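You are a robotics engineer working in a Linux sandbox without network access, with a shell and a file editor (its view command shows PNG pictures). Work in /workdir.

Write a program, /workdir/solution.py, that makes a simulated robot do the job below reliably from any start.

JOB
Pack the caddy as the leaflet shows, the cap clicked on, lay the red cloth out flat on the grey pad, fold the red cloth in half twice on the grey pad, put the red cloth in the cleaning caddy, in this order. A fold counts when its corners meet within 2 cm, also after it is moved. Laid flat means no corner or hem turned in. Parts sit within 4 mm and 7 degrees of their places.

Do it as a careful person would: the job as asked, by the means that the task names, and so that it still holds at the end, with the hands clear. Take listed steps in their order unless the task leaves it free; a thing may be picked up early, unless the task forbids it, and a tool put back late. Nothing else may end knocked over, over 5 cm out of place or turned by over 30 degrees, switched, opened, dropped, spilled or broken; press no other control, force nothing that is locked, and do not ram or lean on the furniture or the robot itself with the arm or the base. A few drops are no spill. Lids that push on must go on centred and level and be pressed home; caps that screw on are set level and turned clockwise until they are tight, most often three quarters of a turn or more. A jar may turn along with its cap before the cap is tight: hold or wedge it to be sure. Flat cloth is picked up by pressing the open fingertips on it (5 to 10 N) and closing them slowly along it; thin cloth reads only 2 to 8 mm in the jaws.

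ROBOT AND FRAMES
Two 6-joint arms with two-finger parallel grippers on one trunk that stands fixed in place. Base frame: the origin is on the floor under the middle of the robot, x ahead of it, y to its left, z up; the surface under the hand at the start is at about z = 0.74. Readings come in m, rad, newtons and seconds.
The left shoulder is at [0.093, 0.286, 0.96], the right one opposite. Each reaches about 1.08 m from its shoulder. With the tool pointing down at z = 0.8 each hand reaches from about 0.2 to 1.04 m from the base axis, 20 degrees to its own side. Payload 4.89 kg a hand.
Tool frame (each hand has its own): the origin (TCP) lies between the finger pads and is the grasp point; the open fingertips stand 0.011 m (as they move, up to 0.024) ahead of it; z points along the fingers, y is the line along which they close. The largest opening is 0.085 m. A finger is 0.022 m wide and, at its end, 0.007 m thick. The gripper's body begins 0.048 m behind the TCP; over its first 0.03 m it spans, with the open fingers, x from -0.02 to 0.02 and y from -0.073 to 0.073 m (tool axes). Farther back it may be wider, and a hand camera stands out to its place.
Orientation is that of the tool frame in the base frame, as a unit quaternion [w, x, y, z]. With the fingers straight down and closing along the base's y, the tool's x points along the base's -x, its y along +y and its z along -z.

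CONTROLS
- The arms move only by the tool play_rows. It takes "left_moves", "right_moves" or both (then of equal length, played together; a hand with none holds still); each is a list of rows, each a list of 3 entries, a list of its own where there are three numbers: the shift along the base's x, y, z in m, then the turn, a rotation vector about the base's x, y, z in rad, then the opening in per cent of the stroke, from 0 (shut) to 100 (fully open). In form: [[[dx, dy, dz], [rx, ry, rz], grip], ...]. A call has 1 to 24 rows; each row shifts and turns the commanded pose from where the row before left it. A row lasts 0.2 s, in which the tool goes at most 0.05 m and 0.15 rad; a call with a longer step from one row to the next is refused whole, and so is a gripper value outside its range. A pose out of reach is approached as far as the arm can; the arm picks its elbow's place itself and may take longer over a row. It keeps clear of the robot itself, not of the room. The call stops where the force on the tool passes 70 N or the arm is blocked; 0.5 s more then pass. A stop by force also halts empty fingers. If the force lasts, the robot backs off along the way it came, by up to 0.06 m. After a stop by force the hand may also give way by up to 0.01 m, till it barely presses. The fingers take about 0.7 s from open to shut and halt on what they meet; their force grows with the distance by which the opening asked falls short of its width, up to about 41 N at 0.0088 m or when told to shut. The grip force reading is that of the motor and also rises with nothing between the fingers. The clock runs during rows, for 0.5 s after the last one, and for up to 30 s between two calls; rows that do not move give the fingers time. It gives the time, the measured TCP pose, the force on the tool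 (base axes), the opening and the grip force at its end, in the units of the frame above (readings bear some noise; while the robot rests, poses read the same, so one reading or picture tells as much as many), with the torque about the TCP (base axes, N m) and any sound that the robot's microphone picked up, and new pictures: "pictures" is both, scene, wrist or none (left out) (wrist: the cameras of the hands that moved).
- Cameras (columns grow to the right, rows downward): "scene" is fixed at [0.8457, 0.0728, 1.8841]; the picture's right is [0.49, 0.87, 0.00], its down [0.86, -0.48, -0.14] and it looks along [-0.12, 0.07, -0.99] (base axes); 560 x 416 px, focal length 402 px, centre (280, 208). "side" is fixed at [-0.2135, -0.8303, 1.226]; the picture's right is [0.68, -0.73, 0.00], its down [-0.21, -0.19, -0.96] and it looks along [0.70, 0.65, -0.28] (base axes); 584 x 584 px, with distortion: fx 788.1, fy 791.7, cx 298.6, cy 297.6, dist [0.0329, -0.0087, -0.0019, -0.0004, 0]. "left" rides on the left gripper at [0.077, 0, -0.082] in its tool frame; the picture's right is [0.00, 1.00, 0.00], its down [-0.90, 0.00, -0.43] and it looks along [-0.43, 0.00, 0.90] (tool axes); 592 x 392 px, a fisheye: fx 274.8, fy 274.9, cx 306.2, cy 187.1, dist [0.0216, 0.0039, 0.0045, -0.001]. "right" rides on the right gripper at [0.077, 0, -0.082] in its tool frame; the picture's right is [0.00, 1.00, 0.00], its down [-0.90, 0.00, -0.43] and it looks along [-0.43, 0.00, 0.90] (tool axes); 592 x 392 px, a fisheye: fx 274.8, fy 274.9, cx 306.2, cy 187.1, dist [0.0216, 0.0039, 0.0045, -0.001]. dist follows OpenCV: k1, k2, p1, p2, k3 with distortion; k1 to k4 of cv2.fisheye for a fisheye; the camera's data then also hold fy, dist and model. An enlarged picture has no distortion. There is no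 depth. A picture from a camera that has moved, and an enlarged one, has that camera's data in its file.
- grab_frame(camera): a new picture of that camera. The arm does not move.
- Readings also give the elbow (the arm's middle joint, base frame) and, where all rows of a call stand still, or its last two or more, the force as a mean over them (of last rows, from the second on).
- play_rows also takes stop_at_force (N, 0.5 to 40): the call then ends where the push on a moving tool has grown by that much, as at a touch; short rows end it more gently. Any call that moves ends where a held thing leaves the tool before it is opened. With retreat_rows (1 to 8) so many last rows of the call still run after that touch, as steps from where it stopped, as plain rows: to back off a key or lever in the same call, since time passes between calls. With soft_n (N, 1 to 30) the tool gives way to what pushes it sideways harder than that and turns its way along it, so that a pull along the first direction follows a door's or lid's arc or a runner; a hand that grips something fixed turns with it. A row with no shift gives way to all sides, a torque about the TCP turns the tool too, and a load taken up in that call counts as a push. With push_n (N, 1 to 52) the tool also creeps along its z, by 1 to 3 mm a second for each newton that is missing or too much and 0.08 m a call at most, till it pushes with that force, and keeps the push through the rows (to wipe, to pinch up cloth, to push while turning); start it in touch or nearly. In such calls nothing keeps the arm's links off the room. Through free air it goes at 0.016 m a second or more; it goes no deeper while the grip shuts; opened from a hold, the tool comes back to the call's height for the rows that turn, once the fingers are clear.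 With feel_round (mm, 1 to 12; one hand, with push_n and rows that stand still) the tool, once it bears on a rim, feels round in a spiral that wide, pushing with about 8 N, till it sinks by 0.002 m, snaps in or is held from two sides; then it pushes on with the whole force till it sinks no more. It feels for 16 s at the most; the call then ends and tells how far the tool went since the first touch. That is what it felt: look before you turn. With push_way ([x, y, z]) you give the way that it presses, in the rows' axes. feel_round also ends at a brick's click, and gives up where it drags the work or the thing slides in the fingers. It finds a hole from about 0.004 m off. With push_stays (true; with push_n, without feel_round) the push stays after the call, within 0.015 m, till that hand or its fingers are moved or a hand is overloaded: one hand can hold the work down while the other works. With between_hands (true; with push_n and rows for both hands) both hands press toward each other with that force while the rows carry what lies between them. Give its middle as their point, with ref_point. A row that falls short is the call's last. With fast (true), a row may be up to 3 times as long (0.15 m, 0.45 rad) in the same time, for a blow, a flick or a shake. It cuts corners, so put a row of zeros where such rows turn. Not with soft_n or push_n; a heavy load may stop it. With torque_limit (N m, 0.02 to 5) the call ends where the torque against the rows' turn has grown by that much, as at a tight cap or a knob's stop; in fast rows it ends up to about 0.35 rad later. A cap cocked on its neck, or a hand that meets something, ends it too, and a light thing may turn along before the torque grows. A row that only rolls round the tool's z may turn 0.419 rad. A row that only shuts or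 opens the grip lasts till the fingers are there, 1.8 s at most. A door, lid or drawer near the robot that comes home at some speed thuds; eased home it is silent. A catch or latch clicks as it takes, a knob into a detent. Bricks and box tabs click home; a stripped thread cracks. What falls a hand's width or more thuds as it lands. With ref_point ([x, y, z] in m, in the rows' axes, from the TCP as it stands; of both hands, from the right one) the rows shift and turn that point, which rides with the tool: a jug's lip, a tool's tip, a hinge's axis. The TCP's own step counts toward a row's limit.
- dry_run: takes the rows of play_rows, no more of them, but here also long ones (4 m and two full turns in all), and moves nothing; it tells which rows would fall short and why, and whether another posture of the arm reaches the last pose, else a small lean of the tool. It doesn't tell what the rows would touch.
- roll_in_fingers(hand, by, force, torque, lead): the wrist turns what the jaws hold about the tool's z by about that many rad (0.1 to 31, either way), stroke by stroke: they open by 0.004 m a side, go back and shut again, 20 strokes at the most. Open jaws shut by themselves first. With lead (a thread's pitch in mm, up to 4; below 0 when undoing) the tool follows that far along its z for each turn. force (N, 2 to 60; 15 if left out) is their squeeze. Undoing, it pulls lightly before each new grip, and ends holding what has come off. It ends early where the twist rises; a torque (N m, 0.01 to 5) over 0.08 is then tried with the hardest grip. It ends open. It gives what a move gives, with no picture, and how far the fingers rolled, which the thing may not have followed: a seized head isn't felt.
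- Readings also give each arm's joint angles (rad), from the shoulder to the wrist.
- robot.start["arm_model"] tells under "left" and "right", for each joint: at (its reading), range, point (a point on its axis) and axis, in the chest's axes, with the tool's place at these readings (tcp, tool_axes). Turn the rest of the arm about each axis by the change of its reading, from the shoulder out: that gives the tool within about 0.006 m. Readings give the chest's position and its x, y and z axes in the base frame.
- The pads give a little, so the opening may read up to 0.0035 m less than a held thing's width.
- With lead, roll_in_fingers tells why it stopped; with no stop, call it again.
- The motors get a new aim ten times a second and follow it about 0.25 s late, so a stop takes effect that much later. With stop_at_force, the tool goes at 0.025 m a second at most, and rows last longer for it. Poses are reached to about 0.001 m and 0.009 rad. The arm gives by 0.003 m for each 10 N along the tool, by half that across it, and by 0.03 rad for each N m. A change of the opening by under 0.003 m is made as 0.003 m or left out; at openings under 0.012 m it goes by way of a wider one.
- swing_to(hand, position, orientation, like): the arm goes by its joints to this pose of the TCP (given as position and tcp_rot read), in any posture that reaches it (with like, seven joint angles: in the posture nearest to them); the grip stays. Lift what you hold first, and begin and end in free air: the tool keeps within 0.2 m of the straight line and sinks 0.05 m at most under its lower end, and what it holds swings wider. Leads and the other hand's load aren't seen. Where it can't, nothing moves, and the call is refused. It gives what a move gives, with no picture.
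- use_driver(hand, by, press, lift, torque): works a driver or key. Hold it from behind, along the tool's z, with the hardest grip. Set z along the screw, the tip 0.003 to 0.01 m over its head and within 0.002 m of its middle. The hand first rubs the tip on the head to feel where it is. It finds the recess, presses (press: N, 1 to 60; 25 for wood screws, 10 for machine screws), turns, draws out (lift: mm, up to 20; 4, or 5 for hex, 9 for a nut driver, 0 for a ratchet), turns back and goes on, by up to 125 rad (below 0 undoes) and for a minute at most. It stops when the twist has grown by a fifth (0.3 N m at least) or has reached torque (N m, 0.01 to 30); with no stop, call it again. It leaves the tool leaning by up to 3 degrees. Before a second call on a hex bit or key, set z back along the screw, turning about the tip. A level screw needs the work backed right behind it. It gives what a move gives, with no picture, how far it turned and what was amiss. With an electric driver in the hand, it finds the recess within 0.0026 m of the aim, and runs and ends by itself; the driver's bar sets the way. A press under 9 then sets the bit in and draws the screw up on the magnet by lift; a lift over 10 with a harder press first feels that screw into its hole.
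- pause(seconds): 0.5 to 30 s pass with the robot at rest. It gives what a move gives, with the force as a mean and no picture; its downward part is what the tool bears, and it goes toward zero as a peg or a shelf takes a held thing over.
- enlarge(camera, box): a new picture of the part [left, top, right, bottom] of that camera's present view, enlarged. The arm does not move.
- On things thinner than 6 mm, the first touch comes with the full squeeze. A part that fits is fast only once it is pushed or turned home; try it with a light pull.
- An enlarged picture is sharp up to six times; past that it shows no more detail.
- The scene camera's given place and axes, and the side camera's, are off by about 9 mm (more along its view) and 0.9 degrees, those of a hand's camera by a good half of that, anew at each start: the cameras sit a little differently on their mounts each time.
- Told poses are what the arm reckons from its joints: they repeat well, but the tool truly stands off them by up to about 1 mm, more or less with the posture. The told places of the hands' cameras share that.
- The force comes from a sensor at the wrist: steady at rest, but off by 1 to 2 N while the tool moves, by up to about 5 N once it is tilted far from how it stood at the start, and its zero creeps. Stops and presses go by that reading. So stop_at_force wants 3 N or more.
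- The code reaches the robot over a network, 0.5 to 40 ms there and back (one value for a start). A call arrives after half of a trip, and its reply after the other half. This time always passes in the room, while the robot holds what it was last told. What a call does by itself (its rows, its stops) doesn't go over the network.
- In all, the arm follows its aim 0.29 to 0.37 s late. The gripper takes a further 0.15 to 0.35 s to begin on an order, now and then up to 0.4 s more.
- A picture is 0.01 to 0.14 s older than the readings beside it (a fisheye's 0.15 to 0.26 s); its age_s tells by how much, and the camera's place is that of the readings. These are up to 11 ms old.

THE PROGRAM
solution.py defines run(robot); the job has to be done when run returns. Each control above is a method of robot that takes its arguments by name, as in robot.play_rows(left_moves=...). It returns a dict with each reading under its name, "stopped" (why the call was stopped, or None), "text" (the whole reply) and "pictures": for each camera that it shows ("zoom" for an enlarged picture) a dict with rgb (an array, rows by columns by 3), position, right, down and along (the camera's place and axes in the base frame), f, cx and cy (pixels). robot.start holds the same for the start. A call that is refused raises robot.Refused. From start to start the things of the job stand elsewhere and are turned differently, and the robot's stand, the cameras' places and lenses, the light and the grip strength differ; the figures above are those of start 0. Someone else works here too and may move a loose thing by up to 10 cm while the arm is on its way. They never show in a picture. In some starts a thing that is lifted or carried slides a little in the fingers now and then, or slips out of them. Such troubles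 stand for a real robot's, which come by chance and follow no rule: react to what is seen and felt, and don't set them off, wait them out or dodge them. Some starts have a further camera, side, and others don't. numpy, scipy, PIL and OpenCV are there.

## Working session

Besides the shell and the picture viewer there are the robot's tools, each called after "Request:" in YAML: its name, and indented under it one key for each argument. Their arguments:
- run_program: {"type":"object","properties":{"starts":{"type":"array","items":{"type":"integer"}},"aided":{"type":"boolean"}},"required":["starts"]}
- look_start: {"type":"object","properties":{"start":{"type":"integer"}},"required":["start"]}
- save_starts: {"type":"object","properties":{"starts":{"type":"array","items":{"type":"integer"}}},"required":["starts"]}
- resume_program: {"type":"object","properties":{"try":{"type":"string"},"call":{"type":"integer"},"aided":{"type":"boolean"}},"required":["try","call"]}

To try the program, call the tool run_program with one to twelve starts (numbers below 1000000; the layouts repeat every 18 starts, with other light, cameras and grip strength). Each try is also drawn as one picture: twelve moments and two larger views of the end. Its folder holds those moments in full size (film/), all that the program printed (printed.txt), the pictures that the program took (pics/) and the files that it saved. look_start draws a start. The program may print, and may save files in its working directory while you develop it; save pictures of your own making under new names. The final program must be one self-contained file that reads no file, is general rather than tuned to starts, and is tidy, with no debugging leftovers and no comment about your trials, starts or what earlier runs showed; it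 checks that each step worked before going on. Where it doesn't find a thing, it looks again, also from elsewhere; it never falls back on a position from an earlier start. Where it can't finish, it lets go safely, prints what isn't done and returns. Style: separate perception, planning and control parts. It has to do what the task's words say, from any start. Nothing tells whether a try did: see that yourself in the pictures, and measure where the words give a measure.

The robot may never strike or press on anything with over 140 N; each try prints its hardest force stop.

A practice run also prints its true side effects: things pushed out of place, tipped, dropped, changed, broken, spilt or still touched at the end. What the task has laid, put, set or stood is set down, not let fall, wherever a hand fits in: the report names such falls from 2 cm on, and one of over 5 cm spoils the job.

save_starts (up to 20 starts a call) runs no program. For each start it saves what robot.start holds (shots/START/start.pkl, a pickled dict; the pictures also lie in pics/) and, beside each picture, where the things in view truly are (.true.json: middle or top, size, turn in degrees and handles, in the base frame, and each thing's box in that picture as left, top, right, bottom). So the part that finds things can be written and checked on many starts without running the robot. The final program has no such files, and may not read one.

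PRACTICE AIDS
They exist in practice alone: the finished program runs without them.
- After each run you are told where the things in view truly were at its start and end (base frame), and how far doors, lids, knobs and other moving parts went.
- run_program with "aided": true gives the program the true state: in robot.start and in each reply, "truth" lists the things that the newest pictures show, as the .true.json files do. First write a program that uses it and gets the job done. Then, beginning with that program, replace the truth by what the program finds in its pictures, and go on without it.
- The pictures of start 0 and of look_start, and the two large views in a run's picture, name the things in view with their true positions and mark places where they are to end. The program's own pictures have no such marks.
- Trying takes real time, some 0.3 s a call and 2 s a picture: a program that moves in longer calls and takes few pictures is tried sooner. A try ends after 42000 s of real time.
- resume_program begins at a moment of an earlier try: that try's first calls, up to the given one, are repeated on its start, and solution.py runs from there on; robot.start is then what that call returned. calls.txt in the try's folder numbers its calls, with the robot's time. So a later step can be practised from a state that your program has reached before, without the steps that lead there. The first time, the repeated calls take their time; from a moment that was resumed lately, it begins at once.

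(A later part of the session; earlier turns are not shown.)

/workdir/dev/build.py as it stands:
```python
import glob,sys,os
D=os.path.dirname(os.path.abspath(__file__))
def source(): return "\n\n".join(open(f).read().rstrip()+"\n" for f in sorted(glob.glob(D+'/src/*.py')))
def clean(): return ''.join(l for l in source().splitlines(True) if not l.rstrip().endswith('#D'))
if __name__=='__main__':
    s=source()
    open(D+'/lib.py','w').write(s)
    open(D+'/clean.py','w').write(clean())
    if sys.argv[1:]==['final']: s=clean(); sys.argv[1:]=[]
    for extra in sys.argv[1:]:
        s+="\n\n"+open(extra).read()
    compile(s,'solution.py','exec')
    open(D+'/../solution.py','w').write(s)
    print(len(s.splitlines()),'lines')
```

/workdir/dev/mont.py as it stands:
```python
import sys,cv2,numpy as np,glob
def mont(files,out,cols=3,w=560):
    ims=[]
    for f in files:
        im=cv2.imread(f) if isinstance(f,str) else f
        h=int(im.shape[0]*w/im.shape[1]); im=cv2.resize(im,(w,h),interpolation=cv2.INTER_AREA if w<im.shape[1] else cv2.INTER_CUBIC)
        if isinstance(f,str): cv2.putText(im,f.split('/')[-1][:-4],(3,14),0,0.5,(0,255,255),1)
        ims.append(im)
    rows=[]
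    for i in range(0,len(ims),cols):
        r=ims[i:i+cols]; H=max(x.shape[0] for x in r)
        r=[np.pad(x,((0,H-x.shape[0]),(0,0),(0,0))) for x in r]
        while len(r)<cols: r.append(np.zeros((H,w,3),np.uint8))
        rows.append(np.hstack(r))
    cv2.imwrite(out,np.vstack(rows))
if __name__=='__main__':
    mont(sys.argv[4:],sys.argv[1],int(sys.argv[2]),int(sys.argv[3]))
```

View /workdir/v/a.png

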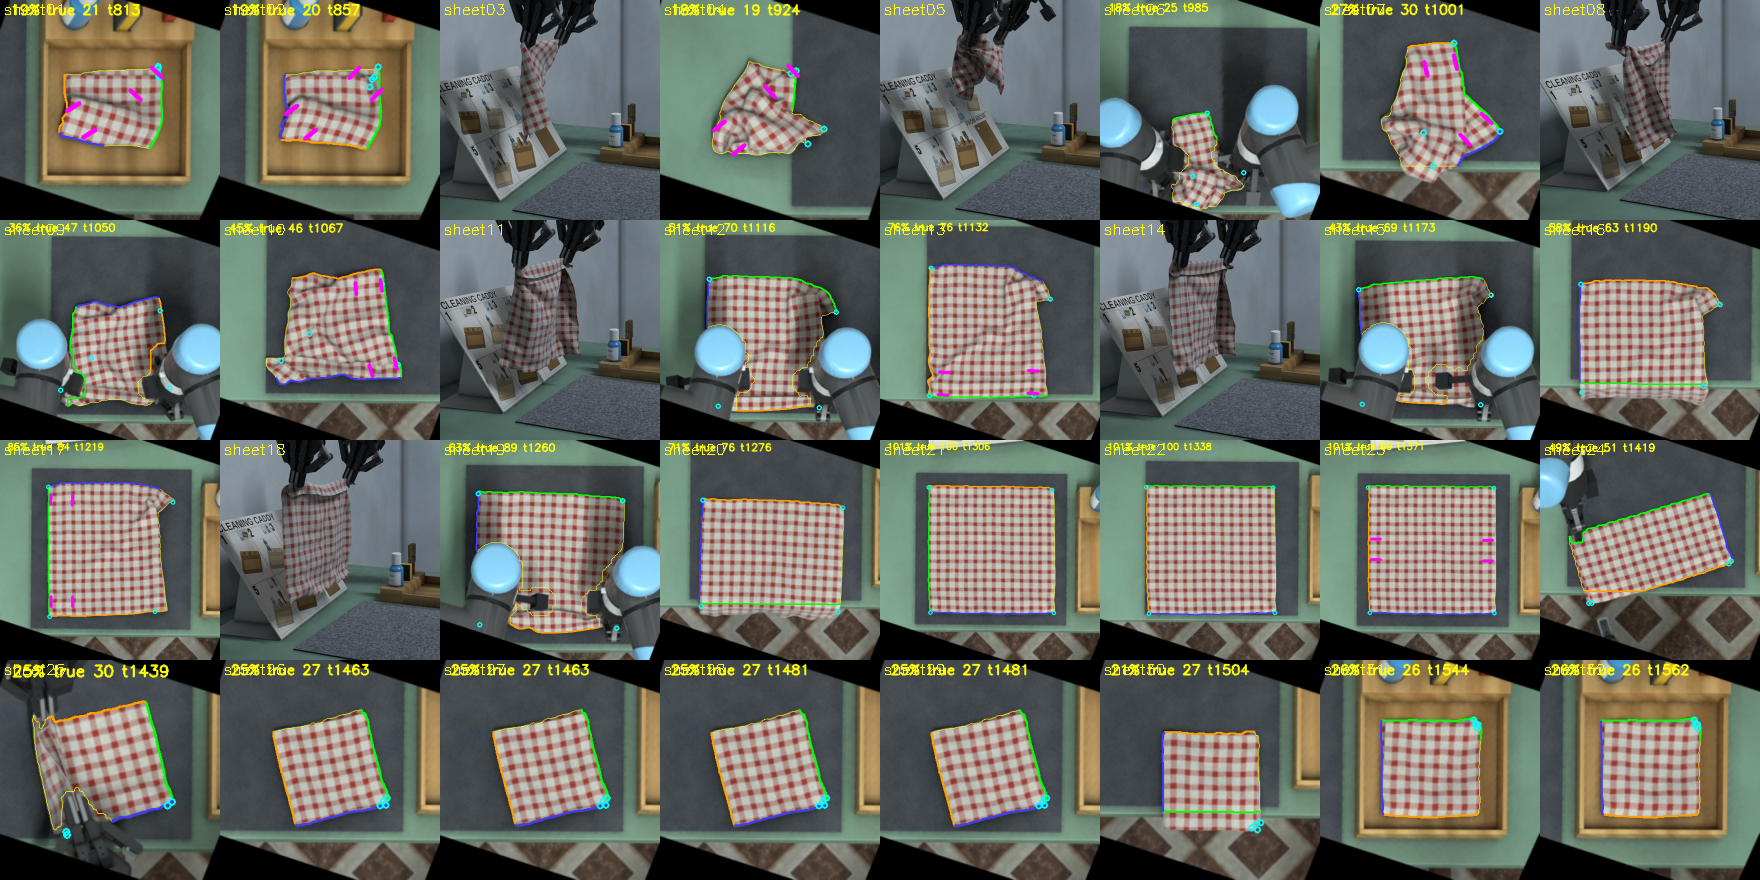

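```bash
cd /workdir/dev; python3 build.py final; python3 undef.py clean.py | grep -v "unused local"; cmp clean.py ../solution.py && echo same; grep -n "#D\|truth\|open(\|pickle\|imwrite\|log(" ../solution.py; cp ../solution.py ../v/solution_076.py
```

```text
3322 lines
unused globals []
unused attrs ['blue', 'red']
unknown attrs ['Refused', 'enlarge', 'equations', 'grab_frame', 'neighbors', 'pause', 'play_rows', 'simplices']
long lines 0
same
295:        logs = np.log(rgb + 2.0)
968:    return math.log(np.median(rim) / np.percentile(inner, 20))
```

Request:
run_program:
  starts: [156,157,158,159,160,161,162,163,164,165,166,167]

```text
start 156: the program ran to its end; ended at 772 s after 458 calls; force stops 0; side effects: none; picture: runs/076_start156/film.png
truly, at the start (base frame, m): mister bottle middle [0.935, 0.408, 0.803], turned 85.0 degrees; felt eraser middle [0.944, 0.192, 0.782], turned -40.0 degrees; dusting brush middle [0.67, 0.219, 0.748], turned -2.0 degrees; mister cap middle [0.855, 0.239, 0.756], turned 142.0 degrees; red cloth middle [0.763, 0.275, 0.763], its own corners [[0.725, 0.362, 0.741], [0.812, 0.322, 0.746], [0.712, 0.166, 0.741], [0.714, 0.314, 0.741]], 21% lying open; grey pad top [0.78, -0.035, 0.744], turned -90.0 degrees; cleaning caddy top [0.739, -0.345, 0.746], turned -90.0 degrees; cleaning caddy middle [0.77, -0.345, 0.761], turned -90.0 degrees
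truly, at the end (base frame, m): mister bottle middle [0.876, -0.276, 0.811], turned -18.0 degrees; felt eraser middle [0.876, -0.348, 0.79], turned -90.0 degrees; dusting brush middle [0.875, -0.416, 0.816], turned 90.0 degrees; mister cap middle [0.876, -0.276, 0.864], turned -143.0 degrees; red cloth middle [0.741, -0.348, 0.751], its own corners [[0.672, -0.417, 0.747], [0.679, -0.421, 0.755], [0.676, -0.426, 0.752], [0.674, -0.419, 0.751]], 27% lying open; grey pad top [0.78, -0.035, 0.744], turned -90.0 degrees; cleaning caddy top [0.739, -0.345, 0.746], turned -90.0 degrees
Trying again, as stopped in row 1 (left hand): the held thing left the tool; the commanded pose is now the measured one.
The job is done.

start 157: the program ran to its end; ended at 650 s after 358 calls; force stops 0; side effects: none; picture: runs/076_start157/film.png
truly, at the start (base frame, m): mister bottle middle [0.846, 0.19, 0.803], turned -123.0 degrees; felt eraser middle [0.95, 0.264, 0.782], turned 72.0 degrees; dusting brush middle [0.652, 0.276, 0.748], turned 16.0 degrees; mister cap middle [0.962, 0.385, 0.756], turned 24.0 degrees; red cloth middle [0.777, 0.235, 0.761], its own corners [[0.769, 0.342, 0.743], [0.82, 0.262, 0.749], [0.714, 0.131, 0.745], [0.745, 0.286, 0.745]], 23% lying open; grey pad top [0.78, -0.035, 0.744], turned -90.0 degrees; cleaning caddy top [0.739, -0.345, 0.746], turned -90.0 degrees; cleaning caddy middle [0.77, -0.345, 0.761], turned -90.0 degrees
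truly, at the end (base frame, m): mister bottle middle [0.875, -0.277, 0.811], turned -59.0 degrees; felt eraser middle [0.875, -0.349, 0.79], turned -90.0 degrees; dusting brush middle [0.875, -0.418, 0.816], turned 90.0 degrees; mister cap middle [0.875, -0.277, 0.864], turned 41.0 degrees; red cloth middle [0.736, -0.35, 0.75], its own corners [[0.665, -0.421, 0.748], [0.668, -0.419, 0.752], [0.665, -0.418, 0.753], [0.671, -0.423, 0.747]], 25% lying open; grey pad top [0.78, -0.035, 0.744], turned -90.0 degrees; cleaning caddy top [0.739, -0.345, 0.746], turned -90.0 degrees
The job is done.

start 158: the program ran to its end; ended at 738 s after 396 calls; force stops 0; side effects: none; picture: runs/076_start158/film.png
truly, at the start (base frame, m): mister bottle middle [0.966, 0.336, 0.803], turned -56.0 degrees; felt eraser middle [0.881, 0.32, 0.782], turned 16.0 degrees; dusting brush middle [0.67, 0.315, 0.748], turned -1.0 degrees; mister cap middle [0.853, 0.474, 0.756], turned -134.0 degrees; red cloth middle [0.77, 0.326, 0.76], its own corners [[0.752, 0.408, 0.741], [0.825, 0.367, 0.744], [0.707, 0.207, 0.745], [0.738, 0.363, 0.744]], 21% lying open; grey pad top [0.78, 0.065, 0.744], turned -90.0 degrees; cleaning caddy top [0.739, -0.245, 0.746], turned -90.0 degrees; cleaning caddy middle [0.77, -0.245, 0.761], turned -90.0 degrees
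truly, at the end (base frame, m): mister bottle middle [0.874, -0.176, 0.811], turned -35.0 degrees; felt eraser middle [0.875, -0.248, 0.79], turned -90.0 degrees; dusting brush middle [0.875, -0.316, 0.816], turned 90.0 degrees; mister cap middle [0.874, -0.176, 0.864], turned -95.0 degrees; red cloth middle [0.735, -0.238, 0.751], its own corners [[0.794, -0.318, 0.755], [0.799, -0.313, 0.747], [0.806, -0.312, 0.75], [0.787, -0.316, 0.749]], 27% lying open; grey pad top [0.78, 0.065, 0.744], turned -90.0 degrees; cleaning caddy top [0.738, -0.245, 0.746], turned -90.0 degrees
The job is done.

start 159: the program ran to its end; ended at 1305 s after 639 calls; force stops 0; side effects: none; picture: runs/076_start159/film.png
truly, at the start (base frame, m): mister bottle middle [0.899, 0.187, 0.803], turned -171.0 degrees; felt eraser middle [0.865, 0.321, 0.782], turned 153.0 degrees; dusting brush middle [0.67, 0.141, 0.748], turned -2.0 degrees; mister cap middle [0.928, 0.096, 0.756], turned 155.0 degrees; red cloth middle [0.785, 0.144, 0.76], its own corners [[0.76, 0.228, 0.741], [0.833, 0.201, 0.749], [0.728, 0.027, 0.745], [0.72, 0.173, 0.742]], 22% lying open; grey pad top [0.78, -0.135, 0.744], turned -90.0 degrees; cleaning caddy top [0.739, -0.445, 0.746], turned -90.0 degrees; cleaning caddy middle [0.77, -0.445, 0.761], turned -90.0 degrees
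truly, at the end (base frame, m): mister bottle middle [0.876, -0.378, 0.811], turned -118.0 degrees; felt eraser middle [0.876, -0.447, 0.79], turned 90.0 degrees; dusting brush middle [0.875, -0.517, 0.816], turned 90.0 degrees; mister cap middle [0.876, -0.378, 0.864], turned -152.0 degrees; red cloth middle [0.738, -0.451, 0.75], its own corners [[0.672, -0.523, 0.757], [0.674, -0.522, 0.755], [0.666, -0.52, 0.747], [0.673, -0.523, 0.747]], 26% lying open; grey pad top [0.78, -0.135, 0.744], turned -90.0 degrees; cleaning caddy top [0.739, -0.445, 0.746], turned -90.0 degrees
The job is done.

start 160: the program ran to its end; ended at 970 s after 478 calls; force stops 0; side effects: none; picture: runs/076_start160/film.png
truly, at the start (base frame, m): mister bottle middle [0.935, 0.304, 0.803], turned 102.0 degrees; felt eraser middle [0.88, 0.221, 0.782], turned 28.0 degrees; dusting brush middle [0.651, 0.297, 0.748], turned -15.0 degrees; mister cap middle [0.929, 0.367, 0.756], turned 81.0 degrees; red cloth middle [0.749, 0.262, 0.758], its own corners [[0.729, 0.353, 0.741], [0.8, 0.31, 0.752], [0.706, 0.132, 0.745], [0.693, 0.292, 0.741]], 24% lying open; grey pad top [0.78, -0.035, 0.744], turned -90.0 degrees; cleaning caddy top [0.739, -0.345, 0.746], turned -90.0 degrees
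truly, at the end (base frame, m): mister bottle middle [0.876, -0.277, 0.811], turned 13.0 degrees; felt eraser middle [0.875, -0.349, 0.79], turned 90.0 degrees; dusting brush middle [0.875, -0.418, 0.816], turned 91.0 degrees; mister cap middle [0.876, -0.277, 0.864], turned 106.0 degrees; red cloth middle [0.741, -0.353, 0.75], its own corners [[0.676, -0.426, 0.751], [0.676, -0.425, 0.752], [0.677, -0.424, 0.757], [0.675, -0.426, 0.759]], 26% lying open; grey pad top [0.78, -0.035, 0.744], turned -90.0 degrees; cleaning caddy top [0.738, -0.345, 0.746], turned -90.0 degrees
Starting afresh with the cloth, as the fold is not neat: its sides measure [299, 147, 310, 151] mm.
The job is done.

start 161: the program ran to its end; ended at 812 s after 434 calls; force stops 0; side effects: none; picture: runs/076_start161/film.png
truly, at the start (base frame, m): mister bottle middle [0.934, 0.249, 0.803], turned 88.0 degrees; felt eraser middle [0.935, 0.324, 0.782], turned 151.0 degrees; dusting brush middle [0.71, 0.229, 0.748], turned -12.0 degrees; mister cap middle [1.045, 0.284, 0.756], turned 84.0 degrees; red cloth middle [0.838, 0.253, 0.76], its own corners [[0.816, 0.359, 0.744], [0.872, 0.284, 0.748], [0.784, 0.141, 0.745], [0.799, 0.302, 0.755]], 22% lying open; grey pad top [0.83, -0.035, 0.744], turned -90.0 degrees; cleaning caddy top [0.789, -0.345, 0.746], turned -90.0 degrees; cleaning caddy middle [0.82, -0.345, 0.761], turned -90.0 degrees
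truly, at the end (base frame, m): mister bottle middle [0.926, -0.278, 0.811], turned -24.0 degrees; felt eraser middle [0.926, -0.349, 0.79], turned 90.0 degrees; dusting brush middle [0.925, -0.417, 0.816], turned 90.0 degrees; mister cap middle [0.926, -0.278, 0.864], turned -15.0 degrees; red cloth middle [0.787, -0.352, 0.751], its own corners [[0.721, -0.423, 0.749], [0.722, -0.424, 0.748], [0.721, -0.423, 0.747], [0.723, -0.422, 0.757]], 25% lying open; grey pad top [0.83, -0.035, 0.744], turned -90.0 degrees; cleaning caddy top [0.788, -0.345, 0.746], turned -90.0 degrees
The job is done.

start 162: the program ran to its end; ended at 864 s after 446 calls; force stops 0; side effects: none; picture: runs/076_start162/film.png
truly, at the start (base frame, m): mister bottle middle [0.941, 0.324, 0.803], turned 94.0 degrees; felt eraser middle [1.09, 0.382, 0.782], turned -89.0 degrees; dusting brush middle [0.65, 0.346, 0.748], turned 19.0 degrees; mister cap middle [0.953, 0.391, 0.756], turned -151.0 degrees; red cloth middle [0.791, 0.266, 0.763], its own corners [[0.757, 0.362, 0.745], [0.829, 0.303, 0.746], [0.745, 0.141, 0.745], [0.738, 0.3, 0.745]], 21% lying open; grey pad top [0.78, 0.015, 0.744], turned -90.0 degrees; cleaning caddy top [0.739, -0.295, 0.746], turned -90.0 degrees; cleaning caddy middle [0.77, -0.295, 0.761], turned -90.0 degrees
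truly, at the end (base frame, m): mister bottle middle [0.875, -0.226, 0.811], turned 114.0 degrees; felt eraser middle [0.874, -0.298, 0.79], turned 90.0 degrees; dusting brush middle [0.875, -0.367, 0.816], turned 90.0 degrees; mister cap middle [0.875, -0.226, 0.864], turned -131.0 degrees; red cloth middle [0.737, -0.294, 0.751], its own corners [[0.806, -0.366, 0.749], [0.797, -0.366, 0.761], [0.802, -0.367, 0.755], [0.803, -0.361, 0.754]], 26% lying open; grey pad top [0.78, 0.015, 0.744], turned -90.0 degrees; cleaning caddy top [0.739, -0.295, 0.746], turned -90.0 degrees
The job is done.

start 163: the program ran to its end; ended at 782 s after 442 calls; force stops 0; side effects: none; picture: runs/076_start163/film.png
truly, at the start (base frame, m): mister bottle middle [0.873, 0.126, 0.803], turned -28.0 degrees; felt eraser middle [0.895, 0.226, 0.782], turned 117.0 degrees; dusting brush middle [0.643, 0.143, 0.748], turned -9.0 degrees; mister cap middle [1.01, 0.216, 0.756], turned -95.0 degrees; red cloth middle [0.766, 0.156, 0.76], its own corners [[0.742, 0.245, 0.741], [0.815, 0.197, 0.743], [0.712, 0.036, 0.746], [0.723, 0.21, 0.745]], 25% lying open; grey pad top [0.78, -0.135, 0.744], turned -90.0 degrees; cleaning caddy top [0.739, -0.445, 0.746], turned -90.0 degrees; cleaning caddy middle [0.77, -0.445, 0.761], turned -90.0 degrees
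truly, at the end (base frame, m): mister bottle middle [0.875, -0.377, 0.811], turned 7.0 degrees; felt eraser middle [0.876, -0.447, 0.79], turned 90.0 degrees; dusting brush middle [0.875, -0.518, 0.816], turned 90.0 degrees; mister cap middle [0.875, -0.377, 0.864], turned 138.0 degrees; red cloth middle [0.739, -0.452, 0.75], its own corners [[0.669, -0.523, 0.749], [0.678, -0.523, 0.747], [0.668, -0.522, 0.757], [0.671, -0.525, 0.751]], 26% lying open; grey pad top [0.78, -0.135, 0.744], turned -90.0 degrees; cleaning caddy top [0.739, -0.445, 0.746], turned -90.0 degrees
Trying again, as stopped in row 5 (right hand): the held thing left the tool; the commanded pose is now the measured one.
Trying again, as stopped in row 18 (right hand): the held thing left the tool; the commanded pose is now the measured one.
The job is done.

start 164: the program ran to its end; ended at 926 s after 474 calls; force stops 0; side effects: none; picture: runs/076_start164/film.png
truly, at the start (base frame, m): mister bottle middle [0.909, 0.217, 0.803], turned 104.0 degrees; felt eraser middle [0.918, 0.321, 0.782], turned 35.0 degrees; dusting brush middle [0.65, 0.216, 0.748], turned 7.0 degrees; mister cap middle [0.862, 0.388, 0.756], turned -33.0 degrees; red cloth middle [0.778, 0.311, 0.758], its own corners [[0.756, 0.39, 0.741], [0.832, 0.36, 0.742], [0.735, 0.175, 0.741], [0.736, 0.346, 0.753]], 23% lying open; grey pad top [0.78, -0.035, 0.744], turned -90.0 degrees; cleaning caddy top [0.739, -0.345, 0.746], turned -90.0 degrees; cleaning caddy middle [0.77, -0.345, 0.761], turned -90.0 degrees
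truly, at the end (base frame, m): mister bottle middle [0.876, -0.278, 0.811], turned 153.0 degrees; felt eraser middle [0.874, -0.347, 0.79], turned -90.0 degrees; dusting brush middle [0.874, -0.417, 0.816], turned 90.0 degrees; mister cap middle [0.876, -0.278, 0.864], turned 13.0 degrees; red cloth middle [0.744, -0.344, 0.751], its own corners [[0.681, -0.422, 0.752], [0.693, -0.418, 0.755], [0.683, -0.417, 0.748], [0.688, -0.418, 0.747]], 25% lying open; grey pad top [0.78, -0.035, 0.744], turned -90.0 degrees; cleaning caddy top [0.738, -0.345, 0.746], turned -90.0 degrees
Trying again, as stopped in row 4 (left hand): the held thing left the tool; the commanded pose is now the measured one.
The job is done.

start 165: the program ran to its end; ended at 1129 s after 564 calls; force stops 0; side effects: none; picture: runs/076_start165/film.png
truly, at the start (base frame, m): mister bottle middle [0.936, 0.342, 0.803], turned -80.0 degrees; felt eraser middle [0.865, 0.233, 0.782], turned -20.0 degrees; dusting brush middle [0.635, 0.234, 0.748], turned 0.0 degrees; mister cap middle [0.938, 0.273, 0.756], turned 91.0 degrees; red cloth middle [0.752, 0.245, 0.761], its own corners [[0.73, 0.343, 0.741], [0.803, 0.286, 0.745], [0.703, 0.123, 0.745], [0.709, 0.281, 0.741]], 24% lying open; grey pad top [0.78, -0.035, 0.744], turned -90.0 degrees; cleaning caddy top [0.739, -0.345, 0.746], turned -90.0 degrees
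truly, at the end (base frame, m): mister bottle middle [0.875, -0.278, 0.811], turned -167.0 degrees; felt eraser middle [0.875, -0.348, 0.79], turned -90.0 degrees; dusting brush middle [0.876, -0.417, 0.816], turned 90.0 degrees; mister cap middle [0.875, -0.278, 0.864], turned 114.0 degrees; red cloth middle [0.741, -0.348, 0.75], its own corners [[0.679, -0.421, 0.749], [0.673, -0.42, 0.751], [0.676, -0.425, 0.751], [0.679, -0.422, 0.753]], 25% lying open; grey pad top [0.78, -0.035, 0.744], turned -90.0 degrees; cleaning caddy top [0.739, -0.345, 0.746], turned -90.0 degrees
Starting afresh with the cloth, as the fold is not neat: its sides measure [296, 145, 304, 156] mm.
The job is done.

start 166: the program ran to its end; ended at 801 s after 420 calls; force stops 0; side effects: none; picture: runs/076_start166/film.png
truly, at the start (base frame, m): mister bottle middle [0.999, 0.258, 0.803], turned 115.0 degrees; felt eraser middle [0.88, 0.371, 0.782], turned 124.0 degrees; dusting brush middle [0.647, 0.316, 0.748], turned 2.0 degrees; mister cap middle [0.874, 0.462, 0.756], turned 97.0 degrees; red cloth middle [0.792, 0.27, 0.763], its own corners [[0.771, 0.365, 0.745], [0.838, 0.308, 0.743], [0.728, 0.152, 0.745], [0.765, 0.315, 0.785]], 16% lying open; grey pad top [0.78, 0.015, 0.744], turned -90.0 degrees; cleaning caddy top [0.739, -0.295, 0.746], turned -90.0 degrees
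truly, at the end (base frame, m): mister bottle middle [0.875, -0.227, 0.811], turned 125.0 degrees; felt eraser middle [0.874, -0.299, 0.79], turned -90.0 degrees; dusting brush middle [0.875, -0.367, 0.816], turned 90.0 degrees; mister cap middle [0.875, -0.227, 0.864], turned 122.0 degrees; red cloth middle [0.735, -0.297, 0.751], its own corners [[0.796, -0.373, 0.753], [0.78, -0.373, 0.751], [0.797, -0.366, 0.748], [0.795, -0.37, 0.747]], 25% lying open; grey pad top [0.78, 0.015, 0.744], turned -90.0 degrees; cleaning caddy top [0.739, -0.295, 0.746], turned -90.0 degrees
The job is done.

start 167: the program ran to its end; ended at 663 s after 374 calls; force stops 0; side effects: none; picture: runs/076_start167/film.png
truly, at the start (base frame, m): mister bottle middle [0.967, 0.272, 0.803], turned -65.0 degrees; felt eraser middle [0.939, 0.184, 0.782], turned 85.0 degrees; dusting brush middle [0.707, 0.253, 0.748], turned -3.0 degrees; mister cap middle [0.895, 0.136, 0.756], turned 79.0 degrees; red cloth middle [0.798, 0.196, 0.758], its own corners [[0.782, 0.296, 0.741], [0.85, 0.235, 0.748], [0.751, 0.074, 0.745], [0.76, 0.241, 0.743]], 24% lying open; grey pad top [0.83, -0.085, 0.744], turned -90.0 degrees; cleaning caddy top [0.789, -0.395, 0.746], turned -90.0 degrees; cleaning caddy middle [0.82, -0.395, 0.761], turned -90.0 degrees
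truly, at the end (base frame, m): mister bottle middle [0.926, -0.327, 0.811], turned -174.0 degrees; felt eraser middle [0.926, -0.397, 0.79], turned -90.0 degrees; dusting brush middle [0.925, -0.468, 0.816], turned 90.0 degrees; mister cap middle [0.926, -0.327, 0.864], turned 124.0 degrees; red cloth middle [0.789, -0.402, 0.75], its own corners [[0.722, -0.474, 0.751], [0.729, -0.475, 0.747], [0.72, -0.472, 0.756], [0.722, -0.474, 0.753]], 26% lying open; grey pad top [0.83, -0.085, 0.744], turned -90.0 degrees; cleaning caddy top [0.789, -0.395, 0.746], turned -90.0 degrees
The job is done.
```

```bash
cd /workdir/dev; cmp ../solution.py ../v/solution_076.py && cmp ../solution.py ../runs/076_start167/solution.py && echo "solution.py is the tried build"; cat > t27.py <<'E'
import numpy as np
from scipy.spatial.distance import pdist
# corners; caddy top xy; bottle, eraser, brush xy; cap xyz; eraser and brush turn
D={156:([[0.672,-0.417,0.747],[0.679,-0.421,0.755],[0.676,-0.426,0.752],[0.674,-0.419,0.751]],[739,-345],[[876,-276],[876,-348],[875,-416]]),
157:([[0.665,-0.421,0.748],[0.668,-0.419,0.752],[0.665,-0.418,0.753],[0.671,-0.423,0.747]],[739,-345],[[875,-277],[875,-349],[875,-418]]),
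158:([[0.794,-0.318,0.755],[0.799,-0.313,0.747],[0.806,-0.312,0.75],[0.787,-0.316,0.749]],[738,-245],[[874,-176],[875,-248],[875,-316]]),
159:([[0.672,-0.523,0.757],[0.674,-0.522,0.755],[0.666,-0.52,0.747],[0.673,-0.523,0.747]],[739,-445],[[876,-378],[876,-447],[875,-517]]),
160:([[0.676,-0.426,0.751],[0.676,-0.425,0.752],[0.677,-0.424,0.757],[0.675,-0.426,0.759]],[738,-345],[[876,-277],[875,-349],[875,-418]]),
161:([[0.721,-0.423,0.749],[0.722,-0.424,0.748],[0.721,-0.423,0.747],[0.723,-0.422,0.757]],[788,-345],[[926,-278],[926,-349],[925,-417]]),
162:([[0.806,-0.366,0.749],[0.797,-0.366,0.761],[0.802,-0.367,0.755],[0.803,-0.361,0.754]],[739,-295],[[875,-226],[874,-298],[875,-367]]),
163:([[0.669,-0.523,0.749],[0.678,-0.523,0.747],[0.668,-0.522,0.757],[0.671,-0.525,0.751]],[739,-445],[[875,-377],[876,-447],[875,-518]]),
164:([[0.681,-0.422,0.752],[0.693,-0.418,0.755],[0.683,-0.417,0.748],[0.688,-0.418,0.747]],[738,-345],[[876,-278],[874,-347],[874,-417]]),
165:([[0.679,-0.421,0.749],[0.673,-0.42,0.751],[0.676,-0.425,0.751],[0.679,-0.422,0.753]],[739,-345],[[875,-278],[875,-348],[876,-417]]),
166:([[0.796,-0.373,0.753],[0.78,-0.373,0.751],[0.797,-0.366,0.748],[0.795,-0.37,0.747]],[739,-295],[[875,-227],[874,-299],[875,-367]]),
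167:([[0.722,-0.474,0.751],[0.729,-0.475,0.747],[0.72,-0.472,0.756],[0.722,-0.474,0.753]],[789,-395],[[926,-327],[926,-397],[925,-468]])}
for k,(c,caddy,parts) in D.items():
    c=np.array(c)*1000; seats=np.array(caddy)+[[136.4,68],[136.4,-2],[136.4,-72]]
    print(k,'corners: in space %.1f, from above %.1f mm; parts off seats'%(pdist(c).max(),pdist(c[:,:2]).max()),np.linalg.norm(parts-seats,axis=1).round(1))
E
python3 t27.py; python3 mont.py ../v/a.png 4 420 $(for s in 156 157 158 159 160 161 162 163 164 165 166 167; do ls ../runs/076_start$s/pics/*zoom.png | sort -V | tail -1; done)
```

```text
solution.py is the tried build
156 corners: in space 11.4, from above 9.8 mm; parts off seats [1.2 1.2 1.1]
157 corners: in space 9.8, from above 7.8 mm; parts off seats [0.4 2.  1.1]
158 corners: in space 19.4, from above 19.4 mm; parts off seats [1.1 1.2 1.2]
159 corners: in space 12.0, from above 8.2 mm; parts off seats [1.2 0.6 0.4]
160 corners: in space 8.1, from above 2.8 mm; parts off seats [1.6 2.1 1.2]
161 corners: in space 10.2, from above 2.2 mm; parts off seats [1.9 2.6 0.6]
162 corners: in space 15.0, from above 9.0 mm; parts off seats [1.1 1.7 0.4]
163 corners: in space 14.2, from above 10.0 mm; parts off seats [0.4 0.6 1.1]
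164 corners: in space 13.0, from above 12.6 mm; parts off seats [1.9 0.4 0.4]
165 corners: in space 6.6, from above 6.3 mm; parts off seats [1.1 1.1 0.6]
166 corners: in space 18.6, from above 18.4 mm; parts off seats [0.4 2.4 0.4]
167 corners: in space 13.1, from above 9.5 mm; parts off seats [0.6 0.6 1.1]
```

View /workdir/v/a.png

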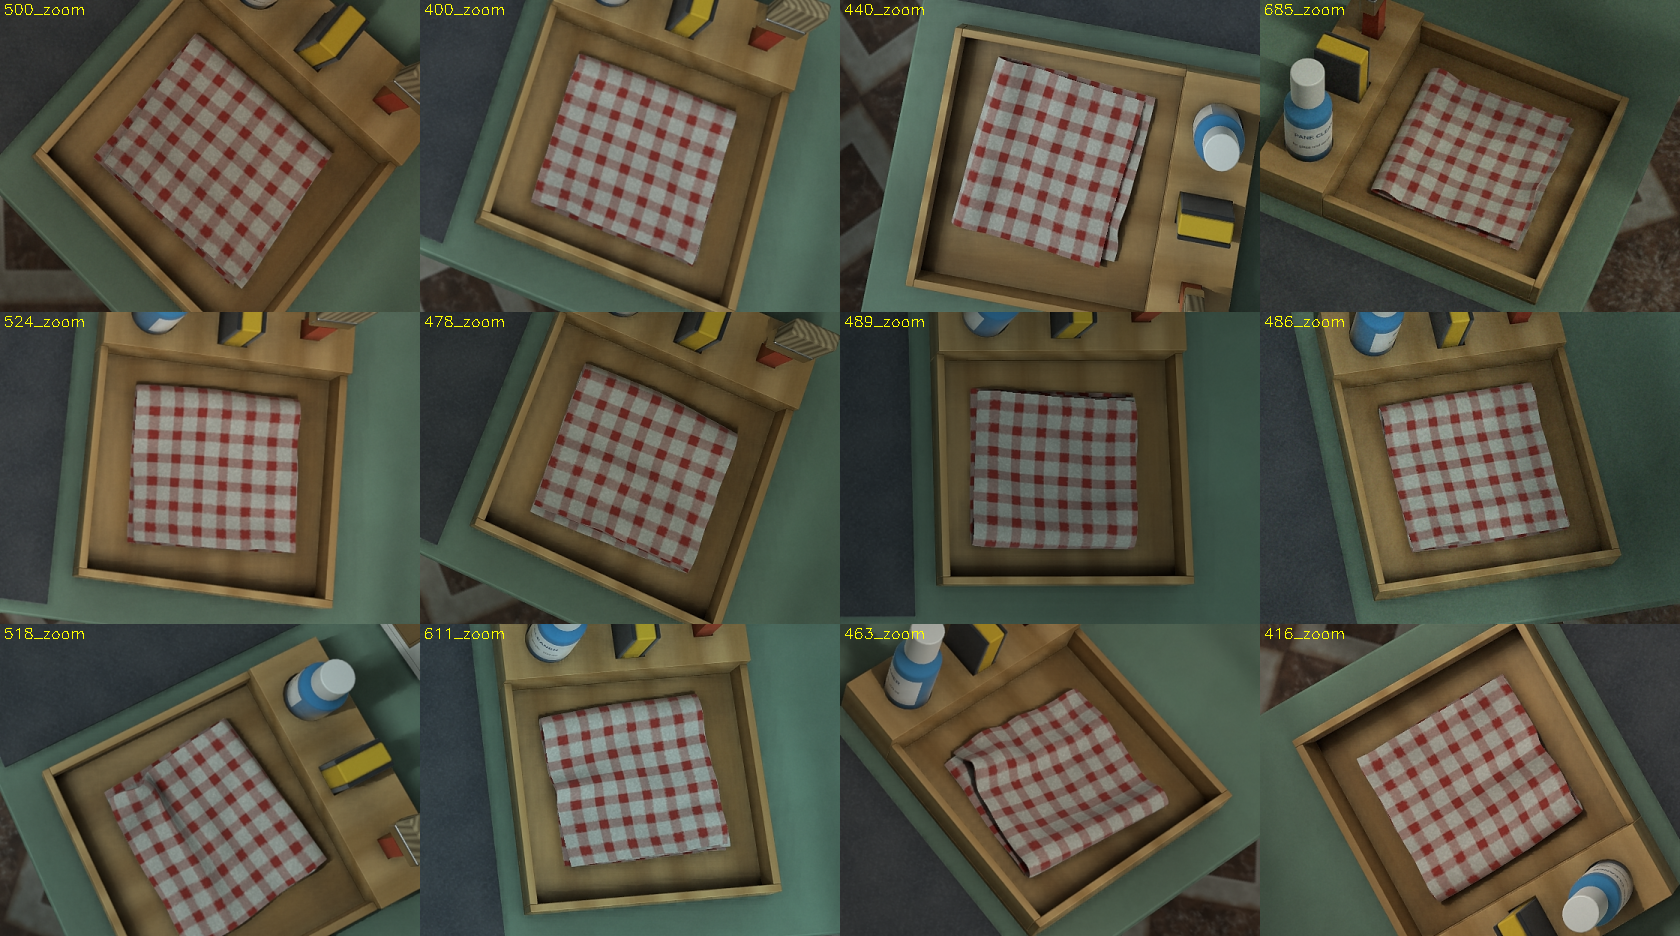

